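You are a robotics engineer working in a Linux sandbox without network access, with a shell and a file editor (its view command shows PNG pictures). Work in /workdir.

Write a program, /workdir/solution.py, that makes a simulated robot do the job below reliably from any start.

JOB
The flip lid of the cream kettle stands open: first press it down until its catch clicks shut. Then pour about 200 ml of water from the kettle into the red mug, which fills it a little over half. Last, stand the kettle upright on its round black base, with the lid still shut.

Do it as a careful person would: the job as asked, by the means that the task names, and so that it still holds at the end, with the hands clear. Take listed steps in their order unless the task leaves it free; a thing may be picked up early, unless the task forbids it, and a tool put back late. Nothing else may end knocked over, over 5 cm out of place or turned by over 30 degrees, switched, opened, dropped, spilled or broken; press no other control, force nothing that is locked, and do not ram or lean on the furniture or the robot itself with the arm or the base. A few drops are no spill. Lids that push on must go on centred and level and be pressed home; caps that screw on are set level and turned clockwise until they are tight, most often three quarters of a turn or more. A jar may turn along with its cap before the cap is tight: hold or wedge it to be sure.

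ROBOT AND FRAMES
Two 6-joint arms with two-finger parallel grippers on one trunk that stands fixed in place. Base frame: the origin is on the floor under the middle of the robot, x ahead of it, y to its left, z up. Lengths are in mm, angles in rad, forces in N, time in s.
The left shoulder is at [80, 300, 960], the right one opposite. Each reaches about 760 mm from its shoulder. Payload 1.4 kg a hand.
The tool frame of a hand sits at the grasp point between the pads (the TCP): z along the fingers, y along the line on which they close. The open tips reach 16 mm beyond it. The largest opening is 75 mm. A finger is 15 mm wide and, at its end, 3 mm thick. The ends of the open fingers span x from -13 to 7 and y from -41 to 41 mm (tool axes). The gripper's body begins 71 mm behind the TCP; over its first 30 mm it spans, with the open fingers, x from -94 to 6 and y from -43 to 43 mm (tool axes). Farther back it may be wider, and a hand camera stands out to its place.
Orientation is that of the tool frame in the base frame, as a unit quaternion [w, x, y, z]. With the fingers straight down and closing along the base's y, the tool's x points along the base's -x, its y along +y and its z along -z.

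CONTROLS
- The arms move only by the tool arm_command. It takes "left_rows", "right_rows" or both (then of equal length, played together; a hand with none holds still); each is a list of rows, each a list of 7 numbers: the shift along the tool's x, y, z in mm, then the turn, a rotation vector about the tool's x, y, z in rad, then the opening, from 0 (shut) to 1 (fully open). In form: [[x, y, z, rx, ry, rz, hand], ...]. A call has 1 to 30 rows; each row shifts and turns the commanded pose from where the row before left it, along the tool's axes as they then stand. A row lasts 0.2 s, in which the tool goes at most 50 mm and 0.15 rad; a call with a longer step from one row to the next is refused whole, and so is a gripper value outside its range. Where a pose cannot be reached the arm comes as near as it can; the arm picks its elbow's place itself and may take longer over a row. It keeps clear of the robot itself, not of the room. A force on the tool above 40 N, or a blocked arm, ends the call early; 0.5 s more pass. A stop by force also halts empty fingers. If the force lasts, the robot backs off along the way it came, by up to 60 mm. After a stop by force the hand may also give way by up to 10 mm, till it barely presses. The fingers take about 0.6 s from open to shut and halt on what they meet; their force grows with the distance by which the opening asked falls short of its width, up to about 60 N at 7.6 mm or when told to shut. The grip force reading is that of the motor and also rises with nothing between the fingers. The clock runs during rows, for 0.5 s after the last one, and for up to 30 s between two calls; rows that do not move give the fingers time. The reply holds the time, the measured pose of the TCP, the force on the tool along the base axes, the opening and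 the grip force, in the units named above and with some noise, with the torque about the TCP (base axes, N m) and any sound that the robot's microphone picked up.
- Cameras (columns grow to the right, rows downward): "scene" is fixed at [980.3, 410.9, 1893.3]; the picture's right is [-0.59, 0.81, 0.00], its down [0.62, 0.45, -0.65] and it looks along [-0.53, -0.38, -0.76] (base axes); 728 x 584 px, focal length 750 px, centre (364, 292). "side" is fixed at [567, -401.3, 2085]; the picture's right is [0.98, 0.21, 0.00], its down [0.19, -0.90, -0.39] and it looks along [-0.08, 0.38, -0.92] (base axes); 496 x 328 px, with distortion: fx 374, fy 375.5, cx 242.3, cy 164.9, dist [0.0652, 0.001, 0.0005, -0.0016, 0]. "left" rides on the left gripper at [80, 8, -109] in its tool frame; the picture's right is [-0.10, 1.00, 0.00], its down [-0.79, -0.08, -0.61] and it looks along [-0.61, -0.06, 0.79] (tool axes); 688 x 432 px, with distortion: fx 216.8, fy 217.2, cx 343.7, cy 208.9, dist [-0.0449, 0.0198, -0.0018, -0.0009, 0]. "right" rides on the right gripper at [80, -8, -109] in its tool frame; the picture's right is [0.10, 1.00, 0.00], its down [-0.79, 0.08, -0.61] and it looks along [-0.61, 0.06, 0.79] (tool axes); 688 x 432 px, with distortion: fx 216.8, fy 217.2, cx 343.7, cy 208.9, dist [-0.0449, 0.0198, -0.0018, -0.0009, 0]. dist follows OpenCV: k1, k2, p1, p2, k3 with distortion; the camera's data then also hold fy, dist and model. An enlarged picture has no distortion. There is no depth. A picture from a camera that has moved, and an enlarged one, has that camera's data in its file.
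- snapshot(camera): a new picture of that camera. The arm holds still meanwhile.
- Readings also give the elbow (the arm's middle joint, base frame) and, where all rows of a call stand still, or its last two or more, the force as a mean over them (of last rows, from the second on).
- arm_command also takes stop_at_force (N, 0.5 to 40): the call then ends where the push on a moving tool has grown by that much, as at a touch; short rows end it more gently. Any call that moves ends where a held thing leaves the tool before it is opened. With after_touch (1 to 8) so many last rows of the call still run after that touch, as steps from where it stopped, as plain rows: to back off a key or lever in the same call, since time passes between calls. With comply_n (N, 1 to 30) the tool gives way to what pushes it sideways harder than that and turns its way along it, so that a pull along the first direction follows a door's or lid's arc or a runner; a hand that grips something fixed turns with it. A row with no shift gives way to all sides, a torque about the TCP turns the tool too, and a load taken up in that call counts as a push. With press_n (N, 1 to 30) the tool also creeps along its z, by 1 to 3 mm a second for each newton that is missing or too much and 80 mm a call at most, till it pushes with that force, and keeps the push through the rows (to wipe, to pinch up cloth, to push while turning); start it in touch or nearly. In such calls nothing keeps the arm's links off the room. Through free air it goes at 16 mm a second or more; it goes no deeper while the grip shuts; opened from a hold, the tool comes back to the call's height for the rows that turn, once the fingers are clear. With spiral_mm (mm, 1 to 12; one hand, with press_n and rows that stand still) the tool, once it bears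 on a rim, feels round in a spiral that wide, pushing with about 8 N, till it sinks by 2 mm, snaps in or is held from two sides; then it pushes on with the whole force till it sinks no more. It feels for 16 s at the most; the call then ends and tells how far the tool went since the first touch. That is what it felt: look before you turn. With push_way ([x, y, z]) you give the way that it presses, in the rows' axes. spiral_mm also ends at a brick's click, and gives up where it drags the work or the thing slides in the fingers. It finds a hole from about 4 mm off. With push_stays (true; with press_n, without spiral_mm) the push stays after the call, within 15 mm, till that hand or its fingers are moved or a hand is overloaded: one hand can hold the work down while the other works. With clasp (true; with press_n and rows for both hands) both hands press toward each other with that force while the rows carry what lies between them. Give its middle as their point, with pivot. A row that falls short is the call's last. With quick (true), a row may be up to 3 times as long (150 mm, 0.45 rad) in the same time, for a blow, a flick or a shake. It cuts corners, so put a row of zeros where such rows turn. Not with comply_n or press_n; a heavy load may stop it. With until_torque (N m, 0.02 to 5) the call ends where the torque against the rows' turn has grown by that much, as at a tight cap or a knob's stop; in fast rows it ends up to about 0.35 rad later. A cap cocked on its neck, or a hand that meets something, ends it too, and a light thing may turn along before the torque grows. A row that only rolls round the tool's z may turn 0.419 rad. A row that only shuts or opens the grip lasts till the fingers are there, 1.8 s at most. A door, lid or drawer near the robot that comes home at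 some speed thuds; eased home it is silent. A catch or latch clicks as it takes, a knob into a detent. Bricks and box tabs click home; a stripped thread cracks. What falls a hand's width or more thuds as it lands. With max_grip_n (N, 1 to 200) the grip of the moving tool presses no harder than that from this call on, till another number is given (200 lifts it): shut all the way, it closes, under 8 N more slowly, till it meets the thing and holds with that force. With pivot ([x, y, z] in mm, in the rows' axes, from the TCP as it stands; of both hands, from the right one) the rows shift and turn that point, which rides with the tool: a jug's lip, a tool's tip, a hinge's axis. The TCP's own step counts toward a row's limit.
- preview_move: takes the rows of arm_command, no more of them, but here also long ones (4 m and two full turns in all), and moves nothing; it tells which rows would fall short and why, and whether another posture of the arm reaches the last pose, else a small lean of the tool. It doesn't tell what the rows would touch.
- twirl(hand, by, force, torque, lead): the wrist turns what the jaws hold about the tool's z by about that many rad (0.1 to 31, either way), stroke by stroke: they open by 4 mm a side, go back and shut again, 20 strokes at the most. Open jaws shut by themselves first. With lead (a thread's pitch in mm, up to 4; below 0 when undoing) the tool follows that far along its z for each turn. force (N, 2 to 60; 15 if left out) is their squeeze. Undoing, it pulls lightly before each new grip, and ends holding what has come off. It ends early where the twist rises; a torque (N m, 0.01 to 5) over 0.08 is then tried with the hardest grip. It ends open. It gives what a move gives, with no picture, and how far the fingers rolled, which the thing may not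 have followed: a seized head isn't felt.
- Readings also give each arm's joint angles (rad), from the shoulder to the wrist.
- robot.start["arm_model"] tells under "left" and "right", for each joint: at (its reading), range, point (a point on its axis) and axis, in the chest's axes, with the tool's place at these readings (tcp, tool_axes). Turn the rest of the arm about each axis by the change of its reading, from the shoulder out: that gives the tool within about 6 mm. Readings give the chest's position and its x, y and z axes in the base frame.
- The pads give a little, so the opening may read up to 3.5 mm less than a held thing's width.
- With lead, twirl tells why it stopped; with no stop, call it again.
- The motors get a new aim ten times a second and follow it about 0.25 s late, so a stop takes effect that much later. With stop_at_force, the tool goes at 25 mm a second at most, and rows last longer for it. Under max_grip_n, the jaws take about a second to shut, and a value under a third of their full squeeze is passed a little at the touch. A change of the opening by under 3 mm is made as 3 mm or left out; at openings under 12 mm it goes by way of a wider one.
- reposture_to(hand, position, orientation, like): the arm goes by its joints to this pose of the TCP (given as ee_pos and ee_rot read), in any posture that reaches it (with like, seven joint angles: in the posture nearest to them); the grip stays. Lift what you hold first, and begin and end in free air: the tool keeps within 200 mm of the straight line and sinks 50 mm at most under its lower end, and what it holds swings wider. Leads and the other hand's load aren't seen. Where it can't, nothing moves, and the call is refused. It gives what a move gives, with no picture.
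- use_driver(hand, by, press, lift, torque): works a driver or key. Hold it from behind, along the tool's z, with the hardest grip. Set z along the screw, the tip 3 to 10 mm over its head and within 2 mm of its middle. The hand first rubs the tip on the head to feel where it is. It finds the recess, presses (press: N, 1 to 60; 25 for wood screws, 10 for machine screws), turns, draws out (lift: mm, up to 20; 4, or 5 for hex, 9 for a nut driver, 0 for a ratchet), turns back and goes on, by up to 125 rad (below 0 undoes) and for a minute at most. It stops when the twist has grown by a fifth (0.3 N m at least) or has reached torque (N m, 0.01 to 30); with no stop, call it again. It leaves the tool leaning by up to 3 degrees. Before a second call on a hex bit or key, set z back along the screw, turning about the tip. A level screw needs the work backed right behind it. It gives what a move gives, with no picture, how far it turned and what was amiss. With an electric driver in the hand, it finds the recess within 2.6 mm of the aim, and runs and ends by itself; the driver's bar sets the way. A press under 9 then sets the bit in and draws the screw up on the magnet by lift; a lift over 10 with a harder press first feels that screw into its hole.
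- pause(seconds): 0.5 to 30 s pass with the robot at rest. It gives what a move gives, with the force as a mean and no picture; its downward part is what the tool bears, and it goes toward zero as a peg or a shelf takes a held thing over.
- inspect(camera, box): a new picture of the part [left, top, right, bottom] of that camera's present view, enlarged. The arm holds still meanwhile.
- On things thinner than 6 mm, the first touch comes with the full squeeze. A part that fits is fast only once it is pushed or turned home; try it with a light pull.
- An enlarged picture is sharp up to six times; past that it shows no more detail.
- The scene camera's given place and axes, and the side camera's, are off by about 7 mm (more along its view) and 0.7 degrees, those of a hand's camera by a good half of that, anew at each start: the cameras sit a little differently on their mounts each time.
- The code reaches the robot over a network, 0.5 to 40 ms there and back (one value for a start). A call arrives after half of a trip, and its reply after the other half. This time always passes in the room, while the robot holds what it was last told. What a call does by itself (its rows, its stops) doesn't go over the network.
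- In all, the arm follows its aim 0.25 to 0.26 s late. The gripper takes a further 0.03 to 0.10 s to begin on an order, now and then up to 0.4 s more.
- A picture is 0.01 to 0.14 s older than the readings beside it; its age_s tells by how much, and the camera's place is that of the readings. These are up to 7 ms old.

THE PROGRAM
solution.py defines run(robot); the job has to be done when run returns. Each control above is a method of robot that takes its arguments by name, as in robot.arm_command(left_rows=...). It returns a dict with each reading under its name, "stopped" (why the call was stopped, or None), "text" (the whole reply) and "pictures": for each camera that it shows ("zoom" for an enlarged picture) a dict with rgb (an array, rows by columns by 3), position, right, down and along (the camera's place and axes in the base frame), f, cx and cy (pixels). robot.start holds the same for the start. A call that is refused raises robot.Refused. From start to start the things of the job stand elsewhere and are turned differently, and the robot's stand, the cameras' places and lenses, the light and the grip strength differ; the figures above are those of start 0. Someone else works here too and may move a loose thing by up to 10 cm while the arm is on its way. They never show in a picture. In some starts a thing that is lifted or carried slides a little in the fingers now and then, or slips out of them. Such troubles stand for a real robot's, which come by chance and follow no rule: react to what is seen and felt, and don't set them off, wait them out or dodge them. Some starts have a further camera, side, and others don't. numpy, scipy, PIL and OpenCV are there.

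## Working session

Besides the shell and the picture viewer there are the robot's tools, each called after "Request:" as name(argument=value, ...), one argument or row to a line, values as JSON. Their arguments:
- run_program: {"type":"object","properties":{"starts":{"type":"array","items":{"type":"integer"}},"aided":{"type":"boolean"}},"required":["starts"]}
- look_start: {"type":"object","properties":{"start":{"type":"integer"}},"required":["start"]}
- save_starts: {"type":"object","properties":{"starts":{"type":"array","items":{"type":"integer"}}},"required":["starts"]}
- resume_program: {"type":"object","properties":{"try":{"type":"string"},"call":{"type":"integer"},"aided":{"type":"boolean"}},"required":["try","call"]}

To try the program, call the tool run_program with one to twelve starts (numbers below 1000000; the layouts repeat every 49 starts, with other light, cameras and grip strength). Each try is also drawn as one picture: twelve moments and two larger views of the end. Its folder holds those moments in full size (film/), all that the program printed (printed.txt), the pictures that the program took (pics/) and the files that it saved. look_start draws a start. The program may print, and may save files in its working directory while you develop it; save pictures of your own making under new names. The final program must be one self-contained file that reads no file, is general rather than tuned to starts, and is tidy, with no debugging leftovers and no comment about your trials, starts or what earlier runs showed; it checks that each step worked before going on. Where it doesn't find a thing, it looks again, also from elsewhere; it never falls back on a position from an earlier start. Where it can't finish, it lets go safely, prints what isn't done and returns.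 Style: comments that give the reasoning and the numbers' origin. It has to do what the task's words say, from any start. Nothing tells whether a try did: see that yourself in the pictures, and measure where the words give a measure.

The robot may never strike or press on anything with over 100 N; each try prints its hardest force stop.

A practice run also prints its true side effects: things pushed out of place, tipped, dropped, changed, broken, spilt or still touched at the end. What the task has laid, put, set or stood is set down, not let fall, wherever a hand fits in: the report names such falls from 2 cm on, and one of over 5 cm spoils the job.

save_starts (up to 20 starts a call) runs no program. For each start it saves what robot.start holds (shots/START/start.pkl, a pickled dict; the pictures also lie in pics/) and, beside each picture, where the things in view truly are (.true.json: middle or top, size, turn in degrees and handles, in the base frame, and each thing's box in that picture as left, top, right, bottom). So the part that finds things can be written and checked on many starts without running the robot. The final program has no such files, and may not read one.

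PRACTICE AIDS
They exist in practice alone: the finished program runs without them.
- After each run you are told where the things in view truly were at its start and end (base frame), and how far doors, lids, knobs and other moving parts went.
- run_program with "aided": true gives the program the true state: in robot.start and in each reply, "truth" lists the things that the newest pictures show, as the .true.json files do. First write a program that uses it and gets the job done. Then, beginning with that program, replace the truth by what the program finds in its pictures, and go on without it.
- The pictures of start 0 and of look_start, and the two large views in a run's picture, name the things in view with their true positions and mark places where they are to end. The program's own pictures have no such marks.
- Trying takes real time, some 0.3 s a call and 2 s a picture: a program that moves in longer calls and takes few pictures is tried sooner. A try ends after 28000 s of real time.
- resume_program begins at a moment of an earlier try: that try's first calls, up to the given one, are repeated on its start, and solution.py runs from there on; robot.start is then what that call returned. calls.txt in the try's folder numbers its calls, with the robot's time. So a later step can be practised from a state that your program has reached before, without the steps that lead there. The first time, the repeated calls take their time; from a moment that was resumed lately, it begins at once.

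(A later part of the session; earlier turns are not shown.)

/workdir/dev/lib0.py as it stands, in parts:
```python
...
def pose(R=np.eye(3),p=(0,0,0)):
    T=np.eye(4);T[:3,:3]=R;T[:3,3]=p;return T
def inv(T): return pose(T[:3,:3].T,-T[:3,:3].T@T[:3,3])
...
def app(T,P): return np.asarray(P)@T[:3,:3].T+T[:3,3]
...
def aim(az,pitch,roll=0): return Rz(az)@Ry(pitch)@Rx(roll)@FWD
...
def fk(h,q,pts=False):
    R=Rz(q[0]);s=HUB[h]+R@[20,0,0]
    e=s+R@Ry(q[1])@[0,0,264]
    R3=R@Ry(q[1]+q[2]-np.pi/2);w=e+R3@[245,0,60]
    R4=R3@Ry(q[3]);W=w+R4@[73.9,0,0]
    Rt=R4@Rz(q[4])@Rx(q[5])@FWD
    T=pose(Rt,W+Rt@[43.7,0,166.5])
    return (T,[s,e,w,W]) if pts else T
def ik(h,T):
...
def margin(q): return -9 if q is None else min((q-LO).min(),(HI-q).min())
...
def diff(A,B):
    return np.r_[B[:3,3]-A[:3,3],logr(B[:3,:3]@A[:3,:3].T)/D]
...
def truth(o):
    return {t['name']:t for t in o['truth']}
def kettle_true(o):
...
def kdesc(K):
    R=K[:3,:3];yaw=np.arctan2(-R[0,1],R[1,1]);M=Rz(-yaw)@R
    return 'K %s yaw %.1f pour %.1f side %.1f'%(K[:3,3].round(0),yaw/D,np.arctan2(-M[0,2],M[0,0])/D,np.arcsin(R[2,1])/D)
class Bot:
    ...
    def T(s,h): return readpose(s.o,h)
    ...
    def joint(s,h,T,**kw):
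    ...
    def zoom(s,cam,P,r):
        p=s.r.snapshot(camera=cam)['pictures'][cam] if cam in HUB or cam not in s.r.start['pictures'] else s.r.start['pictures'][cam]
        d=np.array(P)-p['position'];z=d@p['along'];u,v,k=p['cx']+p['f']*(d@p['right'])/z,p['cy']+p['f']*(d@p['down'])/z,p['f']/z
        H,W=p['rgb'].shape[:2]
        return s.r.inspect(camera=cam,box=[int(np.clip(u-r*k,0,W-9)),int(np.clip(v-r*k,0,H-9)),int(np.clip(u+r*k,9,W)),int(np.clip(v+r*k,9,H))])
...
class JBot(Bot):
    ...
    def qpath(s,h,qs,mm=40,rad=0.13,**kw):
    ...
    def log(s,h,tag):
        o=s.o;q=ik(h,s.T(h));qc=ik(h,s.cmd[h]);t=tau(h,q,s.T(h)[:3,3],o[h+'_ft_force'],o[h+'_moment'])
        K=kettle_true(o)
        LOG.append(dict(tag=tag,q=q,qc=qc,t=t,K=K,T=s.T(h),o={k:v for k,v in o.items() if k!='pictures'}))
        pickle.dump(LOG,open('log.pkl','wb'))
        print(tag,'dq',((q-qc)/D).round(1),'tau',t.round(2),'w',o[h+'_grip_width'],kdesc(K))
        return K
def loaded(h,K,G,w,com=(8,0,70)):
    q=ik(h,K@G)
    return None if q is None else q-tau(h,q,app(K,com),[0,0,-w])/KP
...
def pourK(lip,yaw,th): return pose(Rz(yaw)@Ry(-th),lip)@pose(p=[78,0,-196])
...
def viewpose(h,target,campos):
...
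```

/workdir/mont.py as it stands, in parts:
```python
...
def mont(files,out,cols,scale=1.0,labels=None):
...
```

View /workdir/runs/015_start17/film.png

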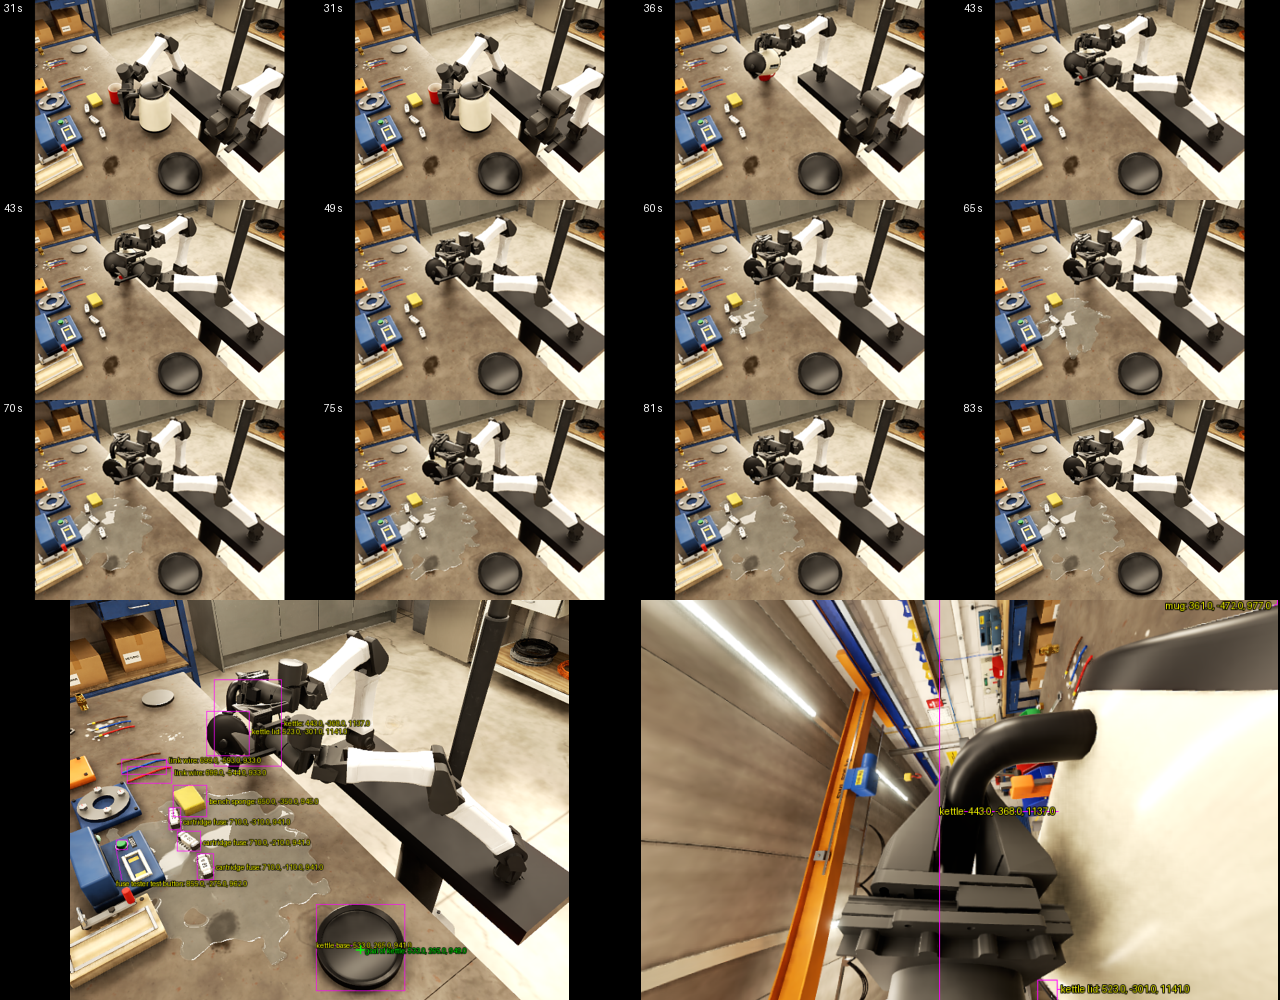

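View /workdir/start0/pics/000_scene.png

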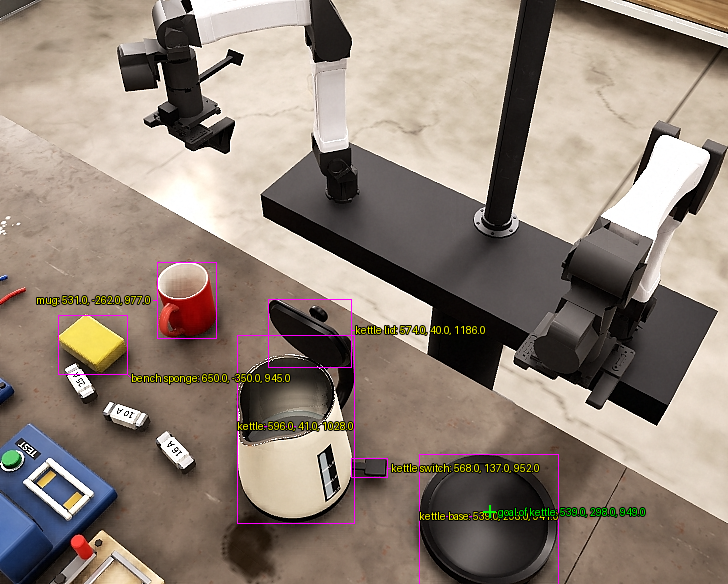

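```bash
cd /workdir && cat summ.py && python summ.py && cat mont.py
```

```text
import json,pickle,glob,os,sys,numpy as np
for s in sorted(int(os.path.basename(d)) for d in glob.glob('shots/*')):
    st=pickle.load(open(f'shots/{s}/start.pkl','rb'))
    th={}
    for f in sorted(glob.glob(f'shots/{s}/pics/*.true.json')):
        for t in json.load(open(f))['things']: th.setdefault(t['name'],t)
    k=th['kettle'];m=th['mug'];b=th['kettle base'];l=th['kettle lid']
    print(s,list(st['pictures']),'K',k['centre'],k['size'],k['yaw'],k['foot_top_z'],k['handles'],'M',m['centre'],m['size'],m['yaw'],'B',b['centre'],b['size'],'L',l['pivot'],l['now'],l['shut_open'])
    print('     ',[n for n in th if n not in('kettle','mug','kettle base','kettle lid','kettle switch')], st['pictures']['scene']['position'],st['pictures']['scene']['rgb'].shape,st['pictures']['scene']['f'],st['chest position'] if 'chest position' in st else None)
0 ['scene', 'right', 'left', 'side'] K [596.0, 41.0, 1028.0] [219.0, 156.0, 196.0] -178.0 [930.0, 1126.0] [[502.0, 38.0, 1043.0]] M [531.0, -262.0, 977.0] [116.0, 78.0, 95.0] 15.0 B [539.0, 298.0, 941.0] [179.0, 179.0, 23.0] L [566.0, 40.0, 1129.0] 81.8 [0.0, 82.0]
      ['assembly bench third drawer', 'bench sponge'] [ 980.3  410.9 1893.3] (584, 728, 3) 749.8 [0.2, -0.2, 960.1]
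1 ['scene', 'right', 'left', 'side'] K [527.0, -103.0, 1028.0] [219.0, 156.0, 196.0] 164.0 [930.0, 1126.0] [[437.0, -77.0, 1043.0]] M [600.0, -304.0, 977.0] [116.0, 78.0, 95.0] 138.0 B [549.0, 141.0, 941.0] [179.0, 179.0, 23.0] L [498.0, -95.0, 1129.0] 81.8 [0.0, 82.0]
      ['battery pack', 'cordless drill pack right latch', 'assembly bench third drawer', 'assembly bench fourth drawer', 'bench sponge'] [1001.  -161.2 1925.6] (584, 728, 3) 687.7 [-0.0, 0.0, 960.1]
2 ['scene', 'right', 'left', 'side'] K [473.0, -63.0, 1028.0] [219.0, 156.0, 196.0] -130.0 [930.0, 1126.0] [[412.0, -135.0, 1043.0]] M [470.0, -298.0, 977.0] [116.0, 78.0, 95.0] -109.0 B [519.0, 228.0, 941.0] [179.0, 179.0, 23.0] L [453.0, -86.0, 1129.0] 81.8 [0.0, 82.0]
      ['assembly bench third drawer', 'battery pack', 'cordless drill pack right latch', 'bench sponge', 'assembly bench fourth drawer'] [ 636.5  407.1 1938.9] (584, 728, 3) 651.4 [-0.0, -0.1, 960.1]
3 ['scene', 'right', 'left', 'side'] K [633.0, -61.0, 1028.0] [219.0, 156.0, 196.0] 5.0 [930.0, 1126.0] [[727.0, -54.0, 1043.0]] M [426.0, -212.0, 977.0] [116.0, 78.0, 95.0] -83.0 B [585.0, 187.0, 942.0] [179.0, 179.0, 23.0] L [663.0, -59.0, 1129.0] 81.8 [0.0, 82.0]
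      ['battery pack', 'assembly bench third drawer', 'cordless drill pack right latch', 'bench sponge', 'assembly bench fourth drawer'] [ 364.  -771.6 1806.1] (584, 728, 3) 802.3 [-0.2, -0.0, 960.1]
4 ['scene', 'right', 'left', 'side'] K [492.0, 2.0, 1028.0] [219.0, 156.0, 196.0] -171.0 [930.0, 1126.0] [[400.0, -13.0, 1043.0]] M [549.0, -230.0, 977.0] [116.0, 78.0, 95.0] 164.0 B [724.0, 254.0, 941.0] [179.0, 179.0, 23.0] L [462.0, -3.0, 1129.0] 81.8 [0.0, 82.0]
      ['assembly bench third drawer', 'bench sponge', 'assembly bench fourth drawer'] [ 859.1  439.  1965. ] (584, 728, 3) 608.5 [0.1, 0.1, 959.8]
5 ['scene', 'right', 'left', 'side'] K [494.0, -183.0, 1028.0] [219.0, 156.0, 196.0] -11.0 [930.0, 1126.0] [[586.0, -200.0, 1043.0]] M [500.0, -433.0, 977.0] [116.0, 78.0, 95.0] -130.0 B [522.0, 167.0, 942.0] [179.0, 179.0, 23.0] L [523.0, -188.0, 1129.0] 81.8 [0.0, 82.0]
      ['battery pack', 'cordless drill pack right latch', 'assembly bench third drawer', 'bench sponge', 'assembly bench fourth drawer', 'cartridge fuse', 'cordless drill'] [  823.8 -1439.8  2092.4] (584, 728, 3) 802.3 [0.1, -0.1, 960.0]
6 ['scene', 'right', 'left', 'side'] K [485.0, -146.0, 1028.0] [219.0, 156.0, 196.0] 160.0 [930.0, 1126.0] [[398.0, -114.0, 1043.0]] M [546.0, -336.0, 977.0] [116.0, 78.0, 95.0] 74.0 B [476.0, 108.0, 941.0] [179.0, 179.0, 23.0] L [457.0, -136.0, 1129.0] 81.8 [0.0, 82.0]
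      ['battery pack', 'cordless drill pack right latch', 'assembly bench third drawer', 'assembly bench fourth drawer', 'bench sponge'] [ 920.8 -484.7 1818.3] (584, 728, 3) 604.1 [-0.1, 0.1, 960.1]
7 ['scene', 'right', 'left', 'side'] K [502.0, -63.0, 1028.0] [219.0, 156.0, 196.0] 169.0 [930.0, 1126.0] [[410.0, -45.0, 1043.0]] M [503.0, -257.0, 977.0] [116.0, 78.0, 95.0] 168.0 B [569.0, 153.0, 941.0] [179.0, 179.0, 23.0] L [473.0, -57.0, 1129.0] 81.8 [0.0, 82.0]
      ['cordless drill pack right latch', 'assembly bench third drawer', 'battery pack', 'bench sponge', 'assembly bench fourth drawer', 'cartridge fuse'] [1120.5  231.8 2202.9] (584, 728, 3) 802.3 [0.1, -0.0, 960.1]
8 ['scene', 'right', 'left', 'side'] K [501.0, -109.0, 1028.0] [219.0, 156.0, 196.0] -1.0 [930.0, 1126.0] [[595.0, -111.0, 1043.0]] M [403.0, -272.0, 977.0] [116.0, 78.0, 95.0] 87.0 B [693.0, 108.0, 942.0] [179.0, 179.0, 23.0] L [531.0, -110.0, 1129.0] 81.8 [0.0, 82.0]
      ['battery pack', 'cordless drill pack right latch', 'assembly bench third drawer', 'assembly bench fourth drawer', 'bench sponge'] [ -56.1 -441.3 1864.6] (584, 728, 3) 563.7 [0.1, 0.2, 959.9]
9 ['scene', 'right', 'left', 'side'] K [532.0, -47.0, 1028.0] [219.0, 156.0, 196.0] -168.0 [930.0, 1126.0] [[441.0, -67.0, 1043.0]] M [544.0, -243.0, 977.0] [116.0, 78.0, 95.0] 71.0 B [463.0, 225.0, 941.0] [179.0, 179.0, 23.0] L [503.0, -54.0, 1129.0] 81.8 [0.0, 82.0]
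      ['cordless drill pack right latch', 'assembly bench third drawer', 'battery pack', 'bench sponge', 'assembly bench fourth drawer', 'cartridge fuse'] [1029.8  -19.  1899.6] (584, 728, 3) 802.3 [-0.0, -0.2, 959.8]
10 ['scene', 'right', 'left', 'side'] K [682.0, -24.0, 1028.0] [219.0, 156.0, 196.0] -92.0 [930.0, 1126.0] [[679.0, -118.0, 1043.0]] M [509.0, -310.0, 977.0] [116.0, 78.0, 95.0] -60.0 B [459.0, 179.0, 941.0] [179.0, 179.0, 23.0] L [681.0, -54.0, 1129.0] 81.8 [0.0, 82.0]
      ['battery pack', 'assembly bench third drawer', 'cordless drill pack right latch', 'bench sponge', 'assembly bench fourth drawer'] [1037.5  382.9 1788.5] (584, 728, 3) 802.3 [0.0, 0.1, 960.0]
11 ['scene', 'right', 'left', 'side'] K [604.0, 33.0, 1028.0] [219.0, 156.0, 196.0] 151.0 [930.0, 1126.0] [[522.0, 79.0, 1043.0]] M [586.0, -296.0, 977.0] [116.0, 78.0, 95.0] -121.0 B [562.0, 294.0, 941.0] [179.0, 179.0, 23.0] L [577.0, 48.0, 1129.0] 81.8 [0.0, 82.0]
      ['brass elbow', 'brass nipple', 'assembly bench fourth drawer', 'assembly bench third drawer', 'bench sponge'] [1047.6  173.5 1917.5] (584, 728, 3) 738.2 [0.1, 0.1, 960.0]
12 ['scene', 'right', 'left', 'side'] K [649.0, -114.0, 1028.0] [219.0, 156.0, 196.0] -7.0 [930.0, 1126.0] [[742.0, -125.0, 1043.0]] M [566.0, -324.0, 977.0] [116.0, 78.0, 95.0] -157.0 B [487.0, 112.0, 941.0] [179.0, 179.0, 23.0] L [679.0, -117.0, 1129.0] 81.8 [0.0, 82.0]
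      ['battery pack', 'cordless drill pack right latch', 'assembly bench third drawer', 'assembly bench fourth drawer', 'bench sponge'] [ -73.6 -703.4 2168.2] (584, 728, 3) 762.3 [0.1, 0.1, 960.1]
13 ['scene', 'right', 'left', 'side'] K [471.0, -24.0, 1028.0] [219.0, 156.0, 196.0] 111.0 [930.0, 1126.0] [[438.0, 64.0, 1043.0]] M [561.0, -258.0, 977.0] [116.0, 78.0, 95.0] -78.0 B [529.0, 272.0, 941.0] [179.0, 179.0, 23.0] L [460.0, 5.0, 1129.0] 81.8 [0.0, 82.0]
      ['assembly bench third drawer', 'cordless drill pack right latch', 'battery pack', 'bench sponge', 'assembly bench fourth drawer'] [ 565.1 -686.9 1865.1] (584, 728, 3) 689.9 [0.1, -0.0, 959.8]
14 ['scene', 'right', 'left', 'side'] K [609.0, 41.0, 1028.0] [219.0, 156.0, 196.0] -172.0 [930.0, 1126.0] [[516.0, 29.0, 1043.0]] M [571.0, -242.0, 977.0] [116.0, 78.0, 95.0] -6.0 B [665.0, 300.0, 941.0] [179.0, 179.0, 23.0] L [579.0, 37.0, 1129.0] 81.8 [0.0, 82.0]
      ['brass nipple', 'assembly bench third drawer', 'assembly bench fourth drawer'] [1168.4  178.3 1890.6] (584, 728, 3) 666.7 [-0.1, 0.1, 960.1]
15 ['scene', 'right', 'left', 'side'] K [586.0, 32.0, 1028.0] [219.0, 156.0, 196.0] -156.0 [930.0, 1126.0] [[501.0, -5.0, 1043.0]] M [577.0, -163.0, 977.0] [116.0, 78.0, 95.0] 154.0 B [643.0, 278.0, 941.0] [179.0, 179.0, 23.0] L [559.0, 20.0, 1129.0] 81.8 [0.0, 82.0]
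      ['brass elbow', 'brass nipple', 'assembly bench third drawer', 'assembly bench fourth drawer'] [1209.5  366.3 1719. ] (584, 728, 3) 661.5 [-0.0, -0.1, 959.9]
16 ['scene', 'right', 'left', 'side'] K [546.0, -20.0, 1028.0] [219.0, 156.0, 196.0] 97.0 [930.0, 1126.0] [[536.0, 73.0, 1043.0]] M [422.0, -266.0, 977.0] [116.0, 78.0, 95.0] -48.0 B [509.0, 269.0, 941.0] [179.0, 179.0, 23.0] L [543.0, 10.0, 1129.0] 81.8 [0.0, 82.0]
      ['assembly bench third drawer', 'cordless drill pack right latch', 'battery pack', 'bench sponge', 'assembly bench fourth drawer'] [ 862.2 -387.4 1965.9] (584, 728, 3) 786.2 [-0.0, 0.1, 960.1]
17 ['scene', 'right', 'left', 'side'] K [467.0, -33.0, 1028.0] [219.0, 156.0, 196.0] -78.0 [930.0, 1126.0] [[486.0, -124.0, 1043.0]] M [524.0, -279.0, 977.0] [116.0, 78.0, 95.0] 144.0 B [533.0, 265.0, 941.0] [179.0, 179.0, 23.0] L [473.0, -62.0, 1129.0] 81.8 [0.0, 82.0]
      ['assembly bench third drawer', 'bench sponge', 'assembly bench fourth drawer'] [ 849.4  568.9 1750.3] (584, 728, 3) 619.0 [-0.0, 0.2, 960.0]
18 ['scene', 'right', 'left', 'side'] K [486.0, -68.0, 1028.0] [219.0, 156.0, 196.0] -177.0 [930.0, 1126.0] [[392.0, -72.0, 1043.0]] M [416.0, -252.0, 977.0] [116.0, 78.0, 95.0] -89.0 B [539.0, 217.0, 941.0] [179.0, 179.0, 23.0] L [456.0, -69.0, 1129.0] 81.8 [0.0, 82.0]
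      ['battery pack', 'assembly bench third drawer', 'cordless drill pack right latch', 'bench sponge', 'assembly bench fourth drawer'] [ 997.9 -225.4 1899.2] (584, 728, 3) 755.8 [0.1, -0.2, 960.1]
19 ['scene', 'right', 'left', 'side'] K [531.0, -17.0, 1028.0] [219.0, 156.0, 196.0] -178.0 [930.0, 1126.0] [[437.0, -19.0, 1043.0]] M [456.0, -195.0, 977.0] [116.0, 78.0, 95.0] 15.0 B [417.0, 212.0, 941.0] [179.0, 179.0, 23.0] L [501.0, -18.0, 1129.0] 81.8 [0.0, 82.0]
      ['assembly bench third drawer', 'bench sponge', 'cordless drill pack right latch', 'assembly bench fourth drawer', 'battery pack', 'cartridge fuse', 'link wire'] [ 993.8 -281.2 1873.7] (584, 728, 3) 802.3 [0.1, 0.1, 960.2]
20 ['scene', 'right', 'left', 'side'] K [452.0, -53.0, 1028.0] [219.0, 156.0, 196.0] -88.0 [930.0, 1126.0] [[454.0, -147.0, 1043.0]] M [463.0, -271.0, 977.0] [116.0, 78.0, 95.0] -77.0 B [427.0, 256.0, 941.0] [179.0, 179.0, 23.0] L [453.0, -83.0, 1129.0] 81.8 [0.0, 82.0]
      ['assembly bench third drawer', 'bench sponge', 'cordless drill pack right latch', 'assembly bench fourth drawer', 'battery pack', 'cartridge fuse', 'link wire'] [ 887.9  343.5 1850.3] (584, 728, 3) 704.3 [0.1, -0.1, 960.1]
21 ['scene', 'right', 'left', 'side'] K [599.0, -38.0, 1028.0] [219.0, 156.0, 196.0] -9.0 [930.0, 1126.0] [[692.0, -52.0, 1043.0]] M [476.0, -328.0, 977.0] [116.0, 78.0, 95.0] -25.0 B [567.0, 213.0, 941.0] [179.0, 179.0, 23.0] L [629.0, -42.0, 1129.0] 81.8 [0.0, 82.0]
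      ['assembly bench third drawer', 'battery pack', 'cordless drill pack right latch', 'bench sponge', 'assembly bench fourth drawer'] [ 337.3  530.7 1906.5] (584, 728, 3) 621.4 [0.1, -0.0, 960.1]
22 ['scene', 'right', 'left', 'side'] K [533.0, -34.0, 1028.0] [219.0, 156.0, 196.0] 177.0 [930.0, 1126.0] [[439.0, -29.0, 1043.0]] M [550.0, -272.0, 977.0] [116.0, 78.0, 95.0] -37.0 B [518.0, 192.0, 941.0] [179.0, 179.0, 23.0] L [503.0, -33.0, 1129.0] 81.8 [0.0, 82.0]
      ['brass nipple', 'brass elbow', 'M12 x 50 hex bolt', 'assembly bench third drawer', 'assembly bench fourth drawer', 'combination spanner', 'battery pack', 'bench sponge', 'cordless drill pack right latch'] [1008.3 -113.5 1843.5] (584, 728, 3) 698.6 [0.1, -0.1, 960.0]
23 ['scene', 'right', 'left', 'side'] K [619.0, -70.0, 1028.0] [219.0, 156.0, 196.0] -7.0 [930.0, 1126.0] [[712.0, -81.0, 1043.0]] M [574.0, -354.0, 977.0] [116.0, 78.0, 95.0] 3.0 B [561.0, 184.0, 941.0] [179.0, 179.0, 23.0] L [649.0, -73.0, 1129.0] 81.8 [0.0, 82.0]
      ['assembly bench third drawer', 'battery pack', 'cordless drill pack right latch', 'bench sponge', 'assembly bench fourth drawer'] [ -31.2 -612.1 2248.8] (584, 728, 3) 759.5 [0.1, -0.0, 960.1]
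24 ['scene', 'right', 'left', 'side'] K [467.0, -97.0, 1028.0] [219.0, 156.0, 196.0] 39.0 [930.0, 1126.0] [[540.0, -39.0, 1043.0]] M [503.0, -327.0, 977.0] [116.0, 78.0, 95.0] -153.0 B [493.0, 167.0, 941.0] [179.0, 179.0, 23.0] L [491.0, -78.0, 1129.0] 81.8 [0.0, 82.0]
      ['battery pack', 'assembly bench third drawer', 'cordless drill pack right latch', 'bench sponge', 'assembly bench fourth drawer'] [ 197.2 -668.8 1841.4] (584, 728, 3) 759.4 [-0.1, 0.2, 959.8]
25 ['scene', 'right', 'left', 'side'] K [576.0, 17.0, 1028.0] [219.0, 156.0, 196.0] 67.0 [930.0, 1126.0] [[614.0, 103.0, 1043.0]] M [581.0, -281.0, 977.0] [116.0, 78.0, 95.0] -91.0 B [590.0, 297.0, 941.0] [179.0, 179.0, 23.0] L [588.0, 44.0, 1129.0] 81.8 [0.0, 82.0]
      ['brass nipple', 'assembly bench third drawer', 'assembly bench fourth drawer'] [ 818.7 -719.4 2151.7] (584, 728, 3) 802.3 [-0.1, -0.0, 960.0]
26 ['scene', 'right', 'left', 'side'] K [502.0, -83.0, 1028.0] [219.0, 156.0, 196.0] 174.0 [930.0, 1126.0] [[409.0, -74.0, 1043.0]] M [532.0, -370.0, 977.0] [116.0, 78.0, 95.0] -128.0 B [582.0, 169.0, 941.0] [179.0, 179.0, 23.0] L [472.0, -80.0, 1129.0] 81.8 [0.0, 82.0]
      ['battery pack', 'assembly bench third drawer', 'cordless drill pack right latch', 'bench sponge', 'assembly bench fourth drawer'] [1117.5 -154.2 1819.1] (584, 728, 3) 667.4 [-0.0, 0.0, 960.0]
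27 ['scene', 'right', 'left', 'side'] K [559.0, -103.0, 1028.0] [219.0, 156.0, 196.0] 8.0 [930.0, 1126.0] [[652.0, -90.0, 1043.0]] M [606.0, -272.0, 977.0] [116.0, 78.0, 95.0] 99.0 B [556.0, 198.0, 941.0] [179.0, 179.0, 23.0] L [589.0, -99.0, 1129.0] 81.8 [0.0, 82.0]
      ['battery pack', 'cordless drill pack right latch', 'bench sponge', 'assembly bench fourth drawer'] [-105.4 -428.  1889.9] (584, 728, 3) 576.8 [0.1, 0.2, 960.1]
28 ['scene', 'right', 'left', 'side'] K [556.0, -70.0, 1028.0] [219.0, 156.0, 196.0] -13.0 [930.0, 1126.0] [[647.0, -90.0, 1043.0]] M [606.0, -309.0, 977.0] [116.0, 78.0, 95.0] -154.0 B [535.0, 197.0, 941.0] [179.0, 179.0, 23.0] L [585.0, -76.0, 1129.0] 81.8 [0.0, 82.0]
      ['battery pack', 'assembly bench third drawer', 'cordless drill pack right latch', 'bench sponge', 'assembly bench fourth drawer'] [ 320.2  443.7 1946.1] (584, 728, 3) 625.7 [-0.0, -0.1, 959.9]
29 ['scene', 'right', 'left', 'side'] K [567.0, -58.0, 1028.0] [219.0, 156.0, 196.0] -92.0 [930.0, 1126.0] [[565.0, -152.0, 1043.0]] M [413.0, -183.0, 977.0] [116.0, 78.0, 95.0] -72.0 B [586.0, 215.0, 941.0] [179.0, 179.0, 23.0] L [566.0, -88.0, 1129.0] 81.8 [0.0, 82.0]
      ['assembly bench third drawer', 'cordless drill pack right latch', 'battery pack', 'bench sponge', 'assembly bench fourth drawer'] [ 622.   560.6 1844.4] (584, 728, 3) 614.9 [0.0, -0.0, 959.9]
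30 ['scene', 'right', 'left', 'side'] K [644.0, -114.0, 1028.0] [219.0, 156.0, 196.0] 13.0 [930.0, 1126.0] [[735.0, -94.0, 1043.0]] M [499.0, -381.0, 977.0] [116.0, 78.0, 95.0] 50.0 B [681.0, 106.0, 942.0] [179.0, 179.0, 23.0] L [673.0, -108.0, 1129.0] 81.8 [0.0, 82.0]
      ['battery pack', 'cordless drill pack right latch', 'assembly bench third drawer', 'assembly bench fourth drawer', 'bench sponge'] [ 520.6 -621.7 1958.1] (584, 728, 3) 686.9 [0.1, 0.0, 960.1]
31 ['scene', 'right', 'left', 'side'] K [441.0, -79.0, 1028.0] [219.0, 156.0, 196.0] 88.0 [930.0, 1126.0] [[445.0, 15.0, 1043.0]] M [387.0, -310.0, 977.0] [116.0, 78.0, 95.0] 103.0 B [639.0, 104.0, 942.0] [179.0, 179.0, 23.0] L [443.0, -49.0, 1129.0] 81.8 [0.0, 82.0]
      ['battery pack', 'cordless drill pack right latch', 'assembly bench third drawer', 'bench sponge', 'assembly bench fourth drawer', 'cartridge fuse', 'cordless drill'] [ 789.8 -747.2 1737.5] (584, 728, 3) 721.6 [0.0, 0.1, 960.1]
32 ['scene', 'right', 'left', 'side'] K [561.0, -15.0, 1028.0] [219.0, 156.0, 196.0] -171.0 [930.0, 1126.0] [[469.0, -30.0, 1043.0]] M [453.0, -216.0, 977.0] [116.0, 78.0, 95.0] 2.0 B [546.0, 244.0, 941.0] [179.0, 179.0, 23.0] L [531.0, -20.0, 1129.0] 81.8 [0.0, 82.0]
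      ['assembly bench third drawer', 'cordless drill pack right latch', 'battery pack', 'bench sponge', 'assembly bench fourth drawer'] [1407.4  156.  2029.6] (584, 728, 3) 802.3 [-0.1, 0.2, 960.1]
33 ['scene', 'right', 'left', 'side'] K [559.0, -61.0, 1028.0] [219.0, 156.0, 196.0] -93.0 [930.0, 1126.0] [[554.0, -155.0, 1043.0]] M [472.0, -257.0, 977.0] [116.0, 78.0, 95.0] 45.0 B [512.0, 200.0, 941.0] [179.0, 179.0, 23.0] L [557.0, -91.0, 1129.0] 81.8 [0.0, 82.0]
      ['assembly bench third drawer', 'battery pack', 'cordless drill pack right latch', 'bench sponge', 'assembly bench fourth drawer'] [ 527.6  654.4 2234.4] (584, 728, 3) 802.3 [-0.1, 0.1, 959.9]
34 ['scene', 'right', 'left', 'side'] K [582.0, 38.0, 1028.0] [219.0, 156.0, 196.0] -96.0 [930.0, 1126.0] [[571.0, -55.0, 1043.0]] M [538.0, -232.0, 977.0] [116.0, 78.0, 95.0] -162.0 B [545.0, 323.0, 941.0] [179.0, 179.0, 23.0] L [578.0, 8.0, 1129.0] 81.8 [0.0, 82.0]
      ['assembly bench third drawer', 'bench sponge'] [ 774.7  540.2 1908. ] (584, 728, 3) 663.5 [-0.2, -0.1, 959.9]
35 ['scene', 'right', 'left', 'side'] K [536.0, -26.0, 1028.0] [219.0, 156.0, 196.0] -95.0 [930.0, 1126.0] [[527.0, -119.0, 1043.0]] M [415.0, -244.0, 977.0] [116.0, 78.0, 95.0] 157.0 B [512.0, 244.0, 941.0] [179.0, 179.0, 23.0] L [533.0, -56.0, 1129.0] 81.8 [0.0, 82.0]
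      ['assembly bench third drawer', 'bench sponge', 'cordless drill pack right latch', 'assembly bench fourth drawer', 'battery pack', 'cartridge fuse', 'link wire'] [ 666.5  562.3 1848.1] (584, 728, 3) 644.9 [-0.0, -0.3, 959.9]
36 ['scene', 'right', 'left', 'side'] K [567.0, -44.0, 1028.0] [219.0, 156.0, 196.0] 177.0 [930.0, 1126.0] [[473.0, -39.0, 1043.0]] M [455.0, -223.0, 977.0] [116.0, 78.0, 95.0] -39.0 B [559.0, 200.0, 941.0] [179.0, 179.0, 23.0] L [537.0, -42.0, 1129.0] 81.8 [0.0, 82.0]
      ['brass nipple', 'brass elbow', 'assembly bench fourth drawer', 'assembly bench third drawer', 'combination spanner', 'bench sponge'] [1071.3 -314.9 1755. ] (584, 728, 3) 790.5 [0.1, 0.2, 959.8]
37 ['scene', 'right', 'left', 'side'] K [492.0, -31.0, 1028.0] [219.0, 156.0, 196.0] 164.0 [930.0, 1126.0] [[402.0, -6.0, 1043.0]] M [518.0, -231.0, 977.0] [116.0, 78.0, 95.0] 5.0 B [513.0, 230.0, 941.0] [179.0, 179.0, 23.0] L [463.0, -23.0, 1129.0] 81.8 [0.0, 82.0]
      ['assembly bench third drawer', 'bench sponge', 'cordless drill pack right latch', 'battery pack', 'assembly bench fourth drawer', 'cartridge fuse'] [1101.4 -214.8 1794.6] (584, 728, 3) 736.2 [0.1, 0.0, 960.0]
38 ['scene', 'right', 'left', 'side'] K [478.0, -110.0, 1028.0] [219.0, 156.0, 196.0] -137.0 [930.0, 1126.0] [[409.0, -174.0, 1043.0]] M [523.0, -433.0, 977.0] [116.0, 78.0, 95.0] -171.0 B [475.0, 159.0, 941.0] [179.0, 179.0, 23.0] L [456.0, -131.0, 1129.0] 81.8 [0.0, 82.0]
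      ['battery pack', 'cordless drill pack right latch', 'assembly bench third drawer', 'assembly bench fourth drawer', 'bench sponge'] [1025.2  480.8 2129.7] (584, 728, 3) 802.3 [-0.1, 0.0, 960.0]
import sys,cv2,numpy as np
def mont(files,out,cols,scale=1.0,labels=None):
    ims=[cv2.imread(f) if isinstance(f,str) else f for f in files]
    h=max(i.shape[0] for i in ims);w=max(i.shape[1] for i in ims)
    rows=(len(ims)+cols-1)//cols
    M=np.zeros((rows*h,cols*w,3),np.uint8)
    for k,i in enumerate(ims):
        i=i.copy()
        if labels: cv2.putText(i,str(labels[k]),(5,25),0,0.8,(0,255,0),2)
        M[k//cols*h:k//cols*h+i.shape[0],k%cols*w:k%cols*w+i.shape[1]]=i
    if scale!=1: M=cv2.resize(M,None,fx=scale,fy=scale,interpolation=cv2.INTER_AREA)
    cv2.imwrite(out,M)
```

```bash
cd /workdir && cat > dev/e9.py <<'EOF'
def run(robot):
    b=JBot(robot);h='right'
    L=pickle.load(open('/workdir/runs/013_start17/log.pkl','rb'))
    b.cmd[h]=fk(h,L[-1]['qc']);b.grip[h]=0
    K=kettle_true(b.o);G0=inv(K)@b.T(h)
    mug=np.array(truth(b.o)['mug']['centre'])-19*np.array([np.cos(144*D),np.sin(144*D),0]);mug[2]=1025
    v=viewpose('left',mug-[0,0,30],mug+[70,170,200]);print(v[2:],v[1][:3,3])
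    off=np.zeros(6);yaw=-143*D
    def des(th,dz): return pourK(mug+[8*np.cos(yaw),8*np.sin(yaw),dz],yaw,th*D)
    def cq(K,w=12): return loaded(h,K,G0,w,(0,0,78))
    def rep(tag):
        K=b.log(h,tag);print('    lip',(app(K,[-78,0,196])-mug).round(),diff(G0,inv(K)@b.T(h)).round(1),(ik(h,b.T(h))/D).round())
        return K
    qa=ik(h,pose(p=[0,0,100])@K@G0);qb=ik(h,des(58,110)@G0)
    Ks=[]
    for t in np.linspace(0,1,8):
        Kt=fk(h,qa+(qb-qa)*t)@inv(G0)
        low=app(Kt,[-78,0,0])[2]
        if 0<t<1: Kt=pose(p=[0,0,max(0,1075-low)])@Kt
        Ks.append(Kt);print(kdesc(Kt),margin(cq(Kt)))
    b.qpath(h,[cq(k) for k in Ks],mm=48,rad=0.148);K=rep('pre')
    if b.o['stopped'] or 'reach' in b.o['text']:return
    b.joint('left',pose(aim(0,20*D),[350,250,1250]));b.joint('left',v[1])
    robot.snapshot(camera='scene')
    fix=np.zeros(3)
    for th,dz in ((60,70),(63,50),(66,35),(68,28),(70,26),(71,24),(72,24),(73,24),(74,24),(75,24),(76,24),(77,24),(78,24),(79,24),(80,24),(81,24),(70,40)):
        Kd=des(th,dz)
        b.qpath(h,[cq(pose(p=fix)@Kd)],mm=10,rad=0.04);b.o=robot.pause(seconds=1);K=rep(f'th{th}')
        if 'heard' in b.o['text']:print(b.o['text'].split('\n')[-1])
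        fix+=0.6*(app(Kd,[-78,0,196])-app(K,[-78,0,196]))
        if b.o['stopped']:return
        if th>=68:
            b.zoom('left',mug-[0,0,20],70)
    b.zoom('scene',mug,100);b.zoom('side',mug,100)
    print([t for t in b.o['truth'] if t['name']=='mug'])
EOF
cat dev/lib0.py dev/e9.py > solution.py
```

```text
(no output)
```

Request:
resume_program(
  try="runs/013_start17",
  call=18,
  aided=true,
)

```text
start 17: the program ran to its end; ended at 86 s after 69 calls; force stops 0; side effects: kettle tipped; kettle is still touched; picture: runs/016_start17/film.png
truly, at the start (base frame, mm): kettle lid middle [472.0, -54.0, 1186.0], turned to 81.8 degrees (shut 0.0, open 82.0); kettle middle [467.0, -33.0, 1028.0], turned -78.0 degrees; mug middle [524.0, -279.0, 977.0], turned 144.0 degrees; kettle base middle [533.0, 265.0, 941.0], turned 77.0 degrees; assembly bench third drawer middle [556.0, 300.0, 762.0], slid to 0.0 (shut 0.0, open 379.0); kettle switch middle [378.0, -76.0, 952.0], turned to 0.0 degrees (shut 0.0, open 14.0); bench sponge middle [650.0, -350.0, 945.0]; assembly bench fourth drawer middle [556.0, -300.0, 762.0], slid to 0.0 (shut 0.0, open 379.0)
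truly, at the end (base frame, mm): kettle lid middle [525.0, -300.0, 1150.0], turned to -0.0 degrees (shut 0.0, open 82.0); kettle middle [445.0, -367.0, 1148.0], turned -143.0 degrees; mug middle [524.0, -279.0, 977.0], turned 144.0 degrees; kettle base middle [533.0, 265.0, 941.0], turned 77.0 degrees; kettle switch middle [321.0, -345.0, 1147.0], turned to -0.0 degrees (shut 0.0, open 14.0); bench sponge middle [650.0, -350.0, 945.0]; cartridge fuse middle [710.0, -210.0, 941.0], turned -74.0 degrees; cartridge fuse middle [710.0, -110.0, 941.0], turned -100.0 degrees; cartridge fuse middle [710.0, -310.0, 941.0], turned -106.0 degrees; fuse tester test button middle [855.0, -275.0, 962.0], slid to -0.0 (shut 0.0, open 5.0); link wire middle [699.0, -544.0, 933.0], turned 2.0 degrees; flange jig front bolt middle [800.0, -460.0, 970.0], turned to 0.0 degrees (shut 0.0, open 720.0); assembly bench fourth drawer middle [556.0, -300.0, 762.0], slid to 0.0 (shut 0.0, open 379.0)
truly, parts that move: kettle lid turns from 0 (shut) to 82 (open) degrees: 81.8 at the start, -0 to 81.8 on the way, -0 at the end; assembly bench third drawer slides from 0 (shut) to 379 (open) mm: 0 at the start, 0 to 0 on the way, 0 at the end; kettle switch turns from 0 (shut) to 14 (open) degrees: 0 at the start, 0 to 0 on the way, -0 at the end; assembly bench fourth drawer slides from 0 (shut) to 379 (open) mm: 0 at the start, 0 to 0 on the way, 0 at the end; drilling jig clamp turns from 0 (shut) to 90 (open) degrees: -0 at the start, -0 to -0 on the way, -0 at the end; fuse tester test button slides from 0 (shut) to 5 (open) mm: -0 at the start, -0 to -0 on the way, -0 at the end; drilling jig wing screw turns from 0 (shut) to 1440 (open) degrees: 0 at the start, 0 to 0 on the way, 0 at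 the end; drilling jig clamp foot slides from 0 (shut) to 5 (open) mm: 0 at the start, 0 to 0 on the way, 0 at the end
2.5  3.5  6.5 -1.6  2.6] tau [-0.69  3.87  5.12  1.29 -1.02  0.39] w 20.7 K [ 377. -430. 1086.] yaw -139.4 pour 77.4 side -0.1
    lip [-5. -4. 27.] [ 14.2  -7.5 -21.5  -2.8   4.   -0.6] [ 11.  -5. 110. -29. -72. -89.]
th74 dq [-0.1  2.3  3.3  7.2 -1.8  2.9] tau [-0.77  3.6   4.75  1.17 -0.94  0.41] w 20.7 K [ 374. -430. 1089.] yaw -139.4 pour 78.9 side -0.4
    lip [-8. -5. 25.] [ 14.1  -8.  -22.   -2.7   4.2  -0.7] [ 11.  -5. 110. -29. -73. -90.]
th75 dq [-0.3  2.4  3.9  5.9 -1.7  2.7] tau [-1.05  3.19  4.68  1.1  -1.25  0.4 ] w 20.7 K [ 376. -431. 1090.] yaw -139.5 pour 79.9 side -0.2
    lip [-6. -6. 22.] [ 13.8  -7.7 -22.3  -2.7   4.2  -0.6] [ 11.  -4. 110. -31. -72. -92.]
th76 dq [-0.2  2.4  3.2  6.7 -2.   3.7] tau [-0.94  3.6   4.64  1.02 -1.08  0.54] w 20.7 K [ 379. -429. 1095.] yaw -139.3 pour 80.2 side 0.2
    lip [-4. -5. 27.] [ 14.1  -7.9 -22.4  -2.9   4.1  -0.3] [ 12.  -3. 109. -30. -73. -93.]
th77 dq [-0.3  2.1  3.3  5.3 -2.2  2.8] tau [-0.69  3.31  4.18  0.93 -0.96  0.44] w 20.7 K [ 376. -430. 1101.] yaw -139.5 pour 81.3 side 0.2
    lip [-7. -6. 29.] [ 13.3  -8.2 -22.6  -2.8   4.3  -0.6] [ 12.  -3. 109. -33. -73. -96.]
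th78 dq [-0.3  2.1  3.5  4.7 -2.2  2.5] tau [-1.09  3.07  4.15  0.84 -1.18  0.52] w 20.7 K [ 376. -428. 1103.] yaw -139.6 pour 82.4 side 0.0
    lip [-7. -5. 26.] [ 12.9  -7.8 -23.   -2.6   4.1  -0.7] [ 12.  -3. 109. -34. -73. -98.]
th79 dq [-0.2  2.1  3.2  5.7 -2.4  3.5] tau [-1.25  2.9   4.13  0.83 -1.27  0.48] w 20.7 K [ 379. -427. 1104.] yaw -139.3 pour 83.3 side -0.1
    lip [-6. -4. 24.] [ 13.   -8.1 -23.4  -2.8   4.1  -0.6] [ 12.  -2. 108. -34. -73. -99.]
th80 dq [-0.3  2.1  3.1  4.7 -2.6  3.1] tau [-0.98  2.82  4.04  0.74 -1.36  0.53] w 20.7 K [ 379. -427. 1109.] yaw -139.5 pour 84.1 side -0.1
    lip [-6. -5. 26.] [ 12.7  -8.5 -23.6  -2.7   4.   -0.8] [  12.   -1.  107.  -36.  -73. -101.]
th81 dq [-0.3  2.   3.1  5.4 -2.6  3.6] tau [-0.66  2.89  4.08  0.76 -1.37  0.54] w 20.7 K [ 380. -427. 1110.] yaw -139.4 pour 85.2 side 0.1
    lip [-6. -5. 24.] [ 12.7  -7.7 -23.7  -2.8   3.8  -0.3] [  13.   -1.  107.  -36.  -73. -103.]
th70 dq [ 0.3  3.3  2.   5.1 -2.1  1.2] tau [1.14 4.   3.08 0.88 0.41 0.24] w 20.7 K [ 381. -423. 1089.] yaw -139.6 pour 72.9 side 1.1
    lip [ 3.  3. 47.] [ 15.2  -6.4 -23.1  -3.1   3.9  -0.6] [ 11.  -6. 109. -27. -73. -85.]
[{'name': 'mug', 'centre': [524.0, -279.0, 977.0], 'size': [116.0, 78.0, 95.0], 'yaw': 144.0, 'tilt': 0, 'foot_top_z': [930.0, 1025.0], 'handles': [[481.0, -247.0, 985.0]]}]
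```

```bash
cd /workdir && ls runs/016_start17/pics | grep png | tr '\n' ' ' && grep -E "^th|^pre" runs/016_start17/printed.txt | sed 's/tau.*K/K/' && python -c "
from mont import mont;import glob
f=sorted(glob.glob('runs/016_start17/pics/*zoom.png'));print(len(f))
mont(f,'v/a.png',4,0.55)"
```

```text
025_scene.png 031_scene.png 041_left.png 042_zoom.png 046_left.png 047_zoom.png 050_left.png 051_zoom.png 055_left.png 056_zoom.png 059_left.png 060_zoom.png 063_left.png 064_zoom.png 068_left.png 069_zoom.png 072_left.png 073_zoom.png 077_left.png 078_zoom.png 081_left.png 082_zoom.png 085_left.png 086_zoom.png 090_left.png 091_zoom.png 094_left.png 095_zoom.png 099_left.png 100_zoom.png 101_zoom.png 102_side.png 103_zoom.png pre dq [-0.2  3.5  2.4 11.5  0.8  0.7] K [ 383. -418. 1089.] yaw -138.7 pour 64.0 side -1.1
th60 dq [-0.2  3.   2.8  9.1 -0.1  0.6] K [ 383. -421. 1059.] yaw -139.5 pour 64.5 side -0.0
th63 dq [-0.1  3.   2.7  9.3 -0.6  1.4] K [ 376. -426. 1062.] yaw -139.6 pour 67.5 side -0.3
th66 dq [-0.1  2.3  2.9  8.1 -1.   1.5] K [ 372. -431. 1068.] yaw -139.7 pour 69.9 side -0.2
th68 dq [-0.1  2.5  2.7  7.6 -1.3  1.5] K [ 373. -432. 1068.] yaw -139.6 pour 72.2 side 0.0
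th70 dq [-0.1  2.8  3.5  7.  -1.7  1.8] K [ 372. -432. 1067.] yaw -139.9 pour 75.1 side -0.4
th71 dq [-0.2  2.6  3.5  7.7 -1.5  2.9] K [ 373. -431. 1073.] yaw -139.4 pour 75.8 side -0.5
th72 dq [-0.2  2.4  4.2  6.3 -1.5  2. ] K [ 373. -432. 1079.] yaw -139.6 pour 77.2 side -0.3
th73 dq [-0.2  2.5  3.5  6.5 -1.6  2.6] K [ 377. -430. 1086.] yaw -139.4 pour 77.4 side -0.1
th74 dq [-0.1  2.3  3.3  7.2 -1.8  2.9] K [ 374. -430. 1089.] yaw -139.4 pour 78.9 side -0.4
th75 dq [-0.3  2.4  3.9  5.9 -1.7  2.7] K [ 376. -431. 1090.] yaw -139.5 pour 79.9 side -0.2
th76 dq [-0.2  2.4  3.2  6.7 -2.   3.7] K [ 379. -429. 1095.] yaw -139.3 pour 80.2 side 0.2
th77 dq [-0.3  2.1  3.3  5.3 -2.2  2.8] K [ 376. -430. 1101.] yaw -139.5 pour 81.3 side 0.2
th78 dq [-0.3  2.1  3.5  4.7 -2.2  2.5] K [ 376. -428. 1103.] yaw -139.6 pour 82.4 side 0.0
th79 dq [-0.2  2.1  3.2  5.7 -2.4  3.5] K [ 379. -427. 1104.] yaw -139.3 pour 83.3 side -0.1
th80 dq [-0.3  2.1  3.1  4.7 -2.6  3.1] K [ 379. -427. 1109.] yaw -139.5 pour 84.1 side -0.1
th81 dq [-0.3  2.   3.1  5.4 -2.6  3.6] K [ 380. -427. 1110.] yaw -139.4 pour 85.2 side 0.1
th70 dq [ 0.3  3.3  2.   5.1 -2.1  1.2] K [ 381. -423. 1089.] yaw -139.6 pour 72.9 side 1.1
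16
```

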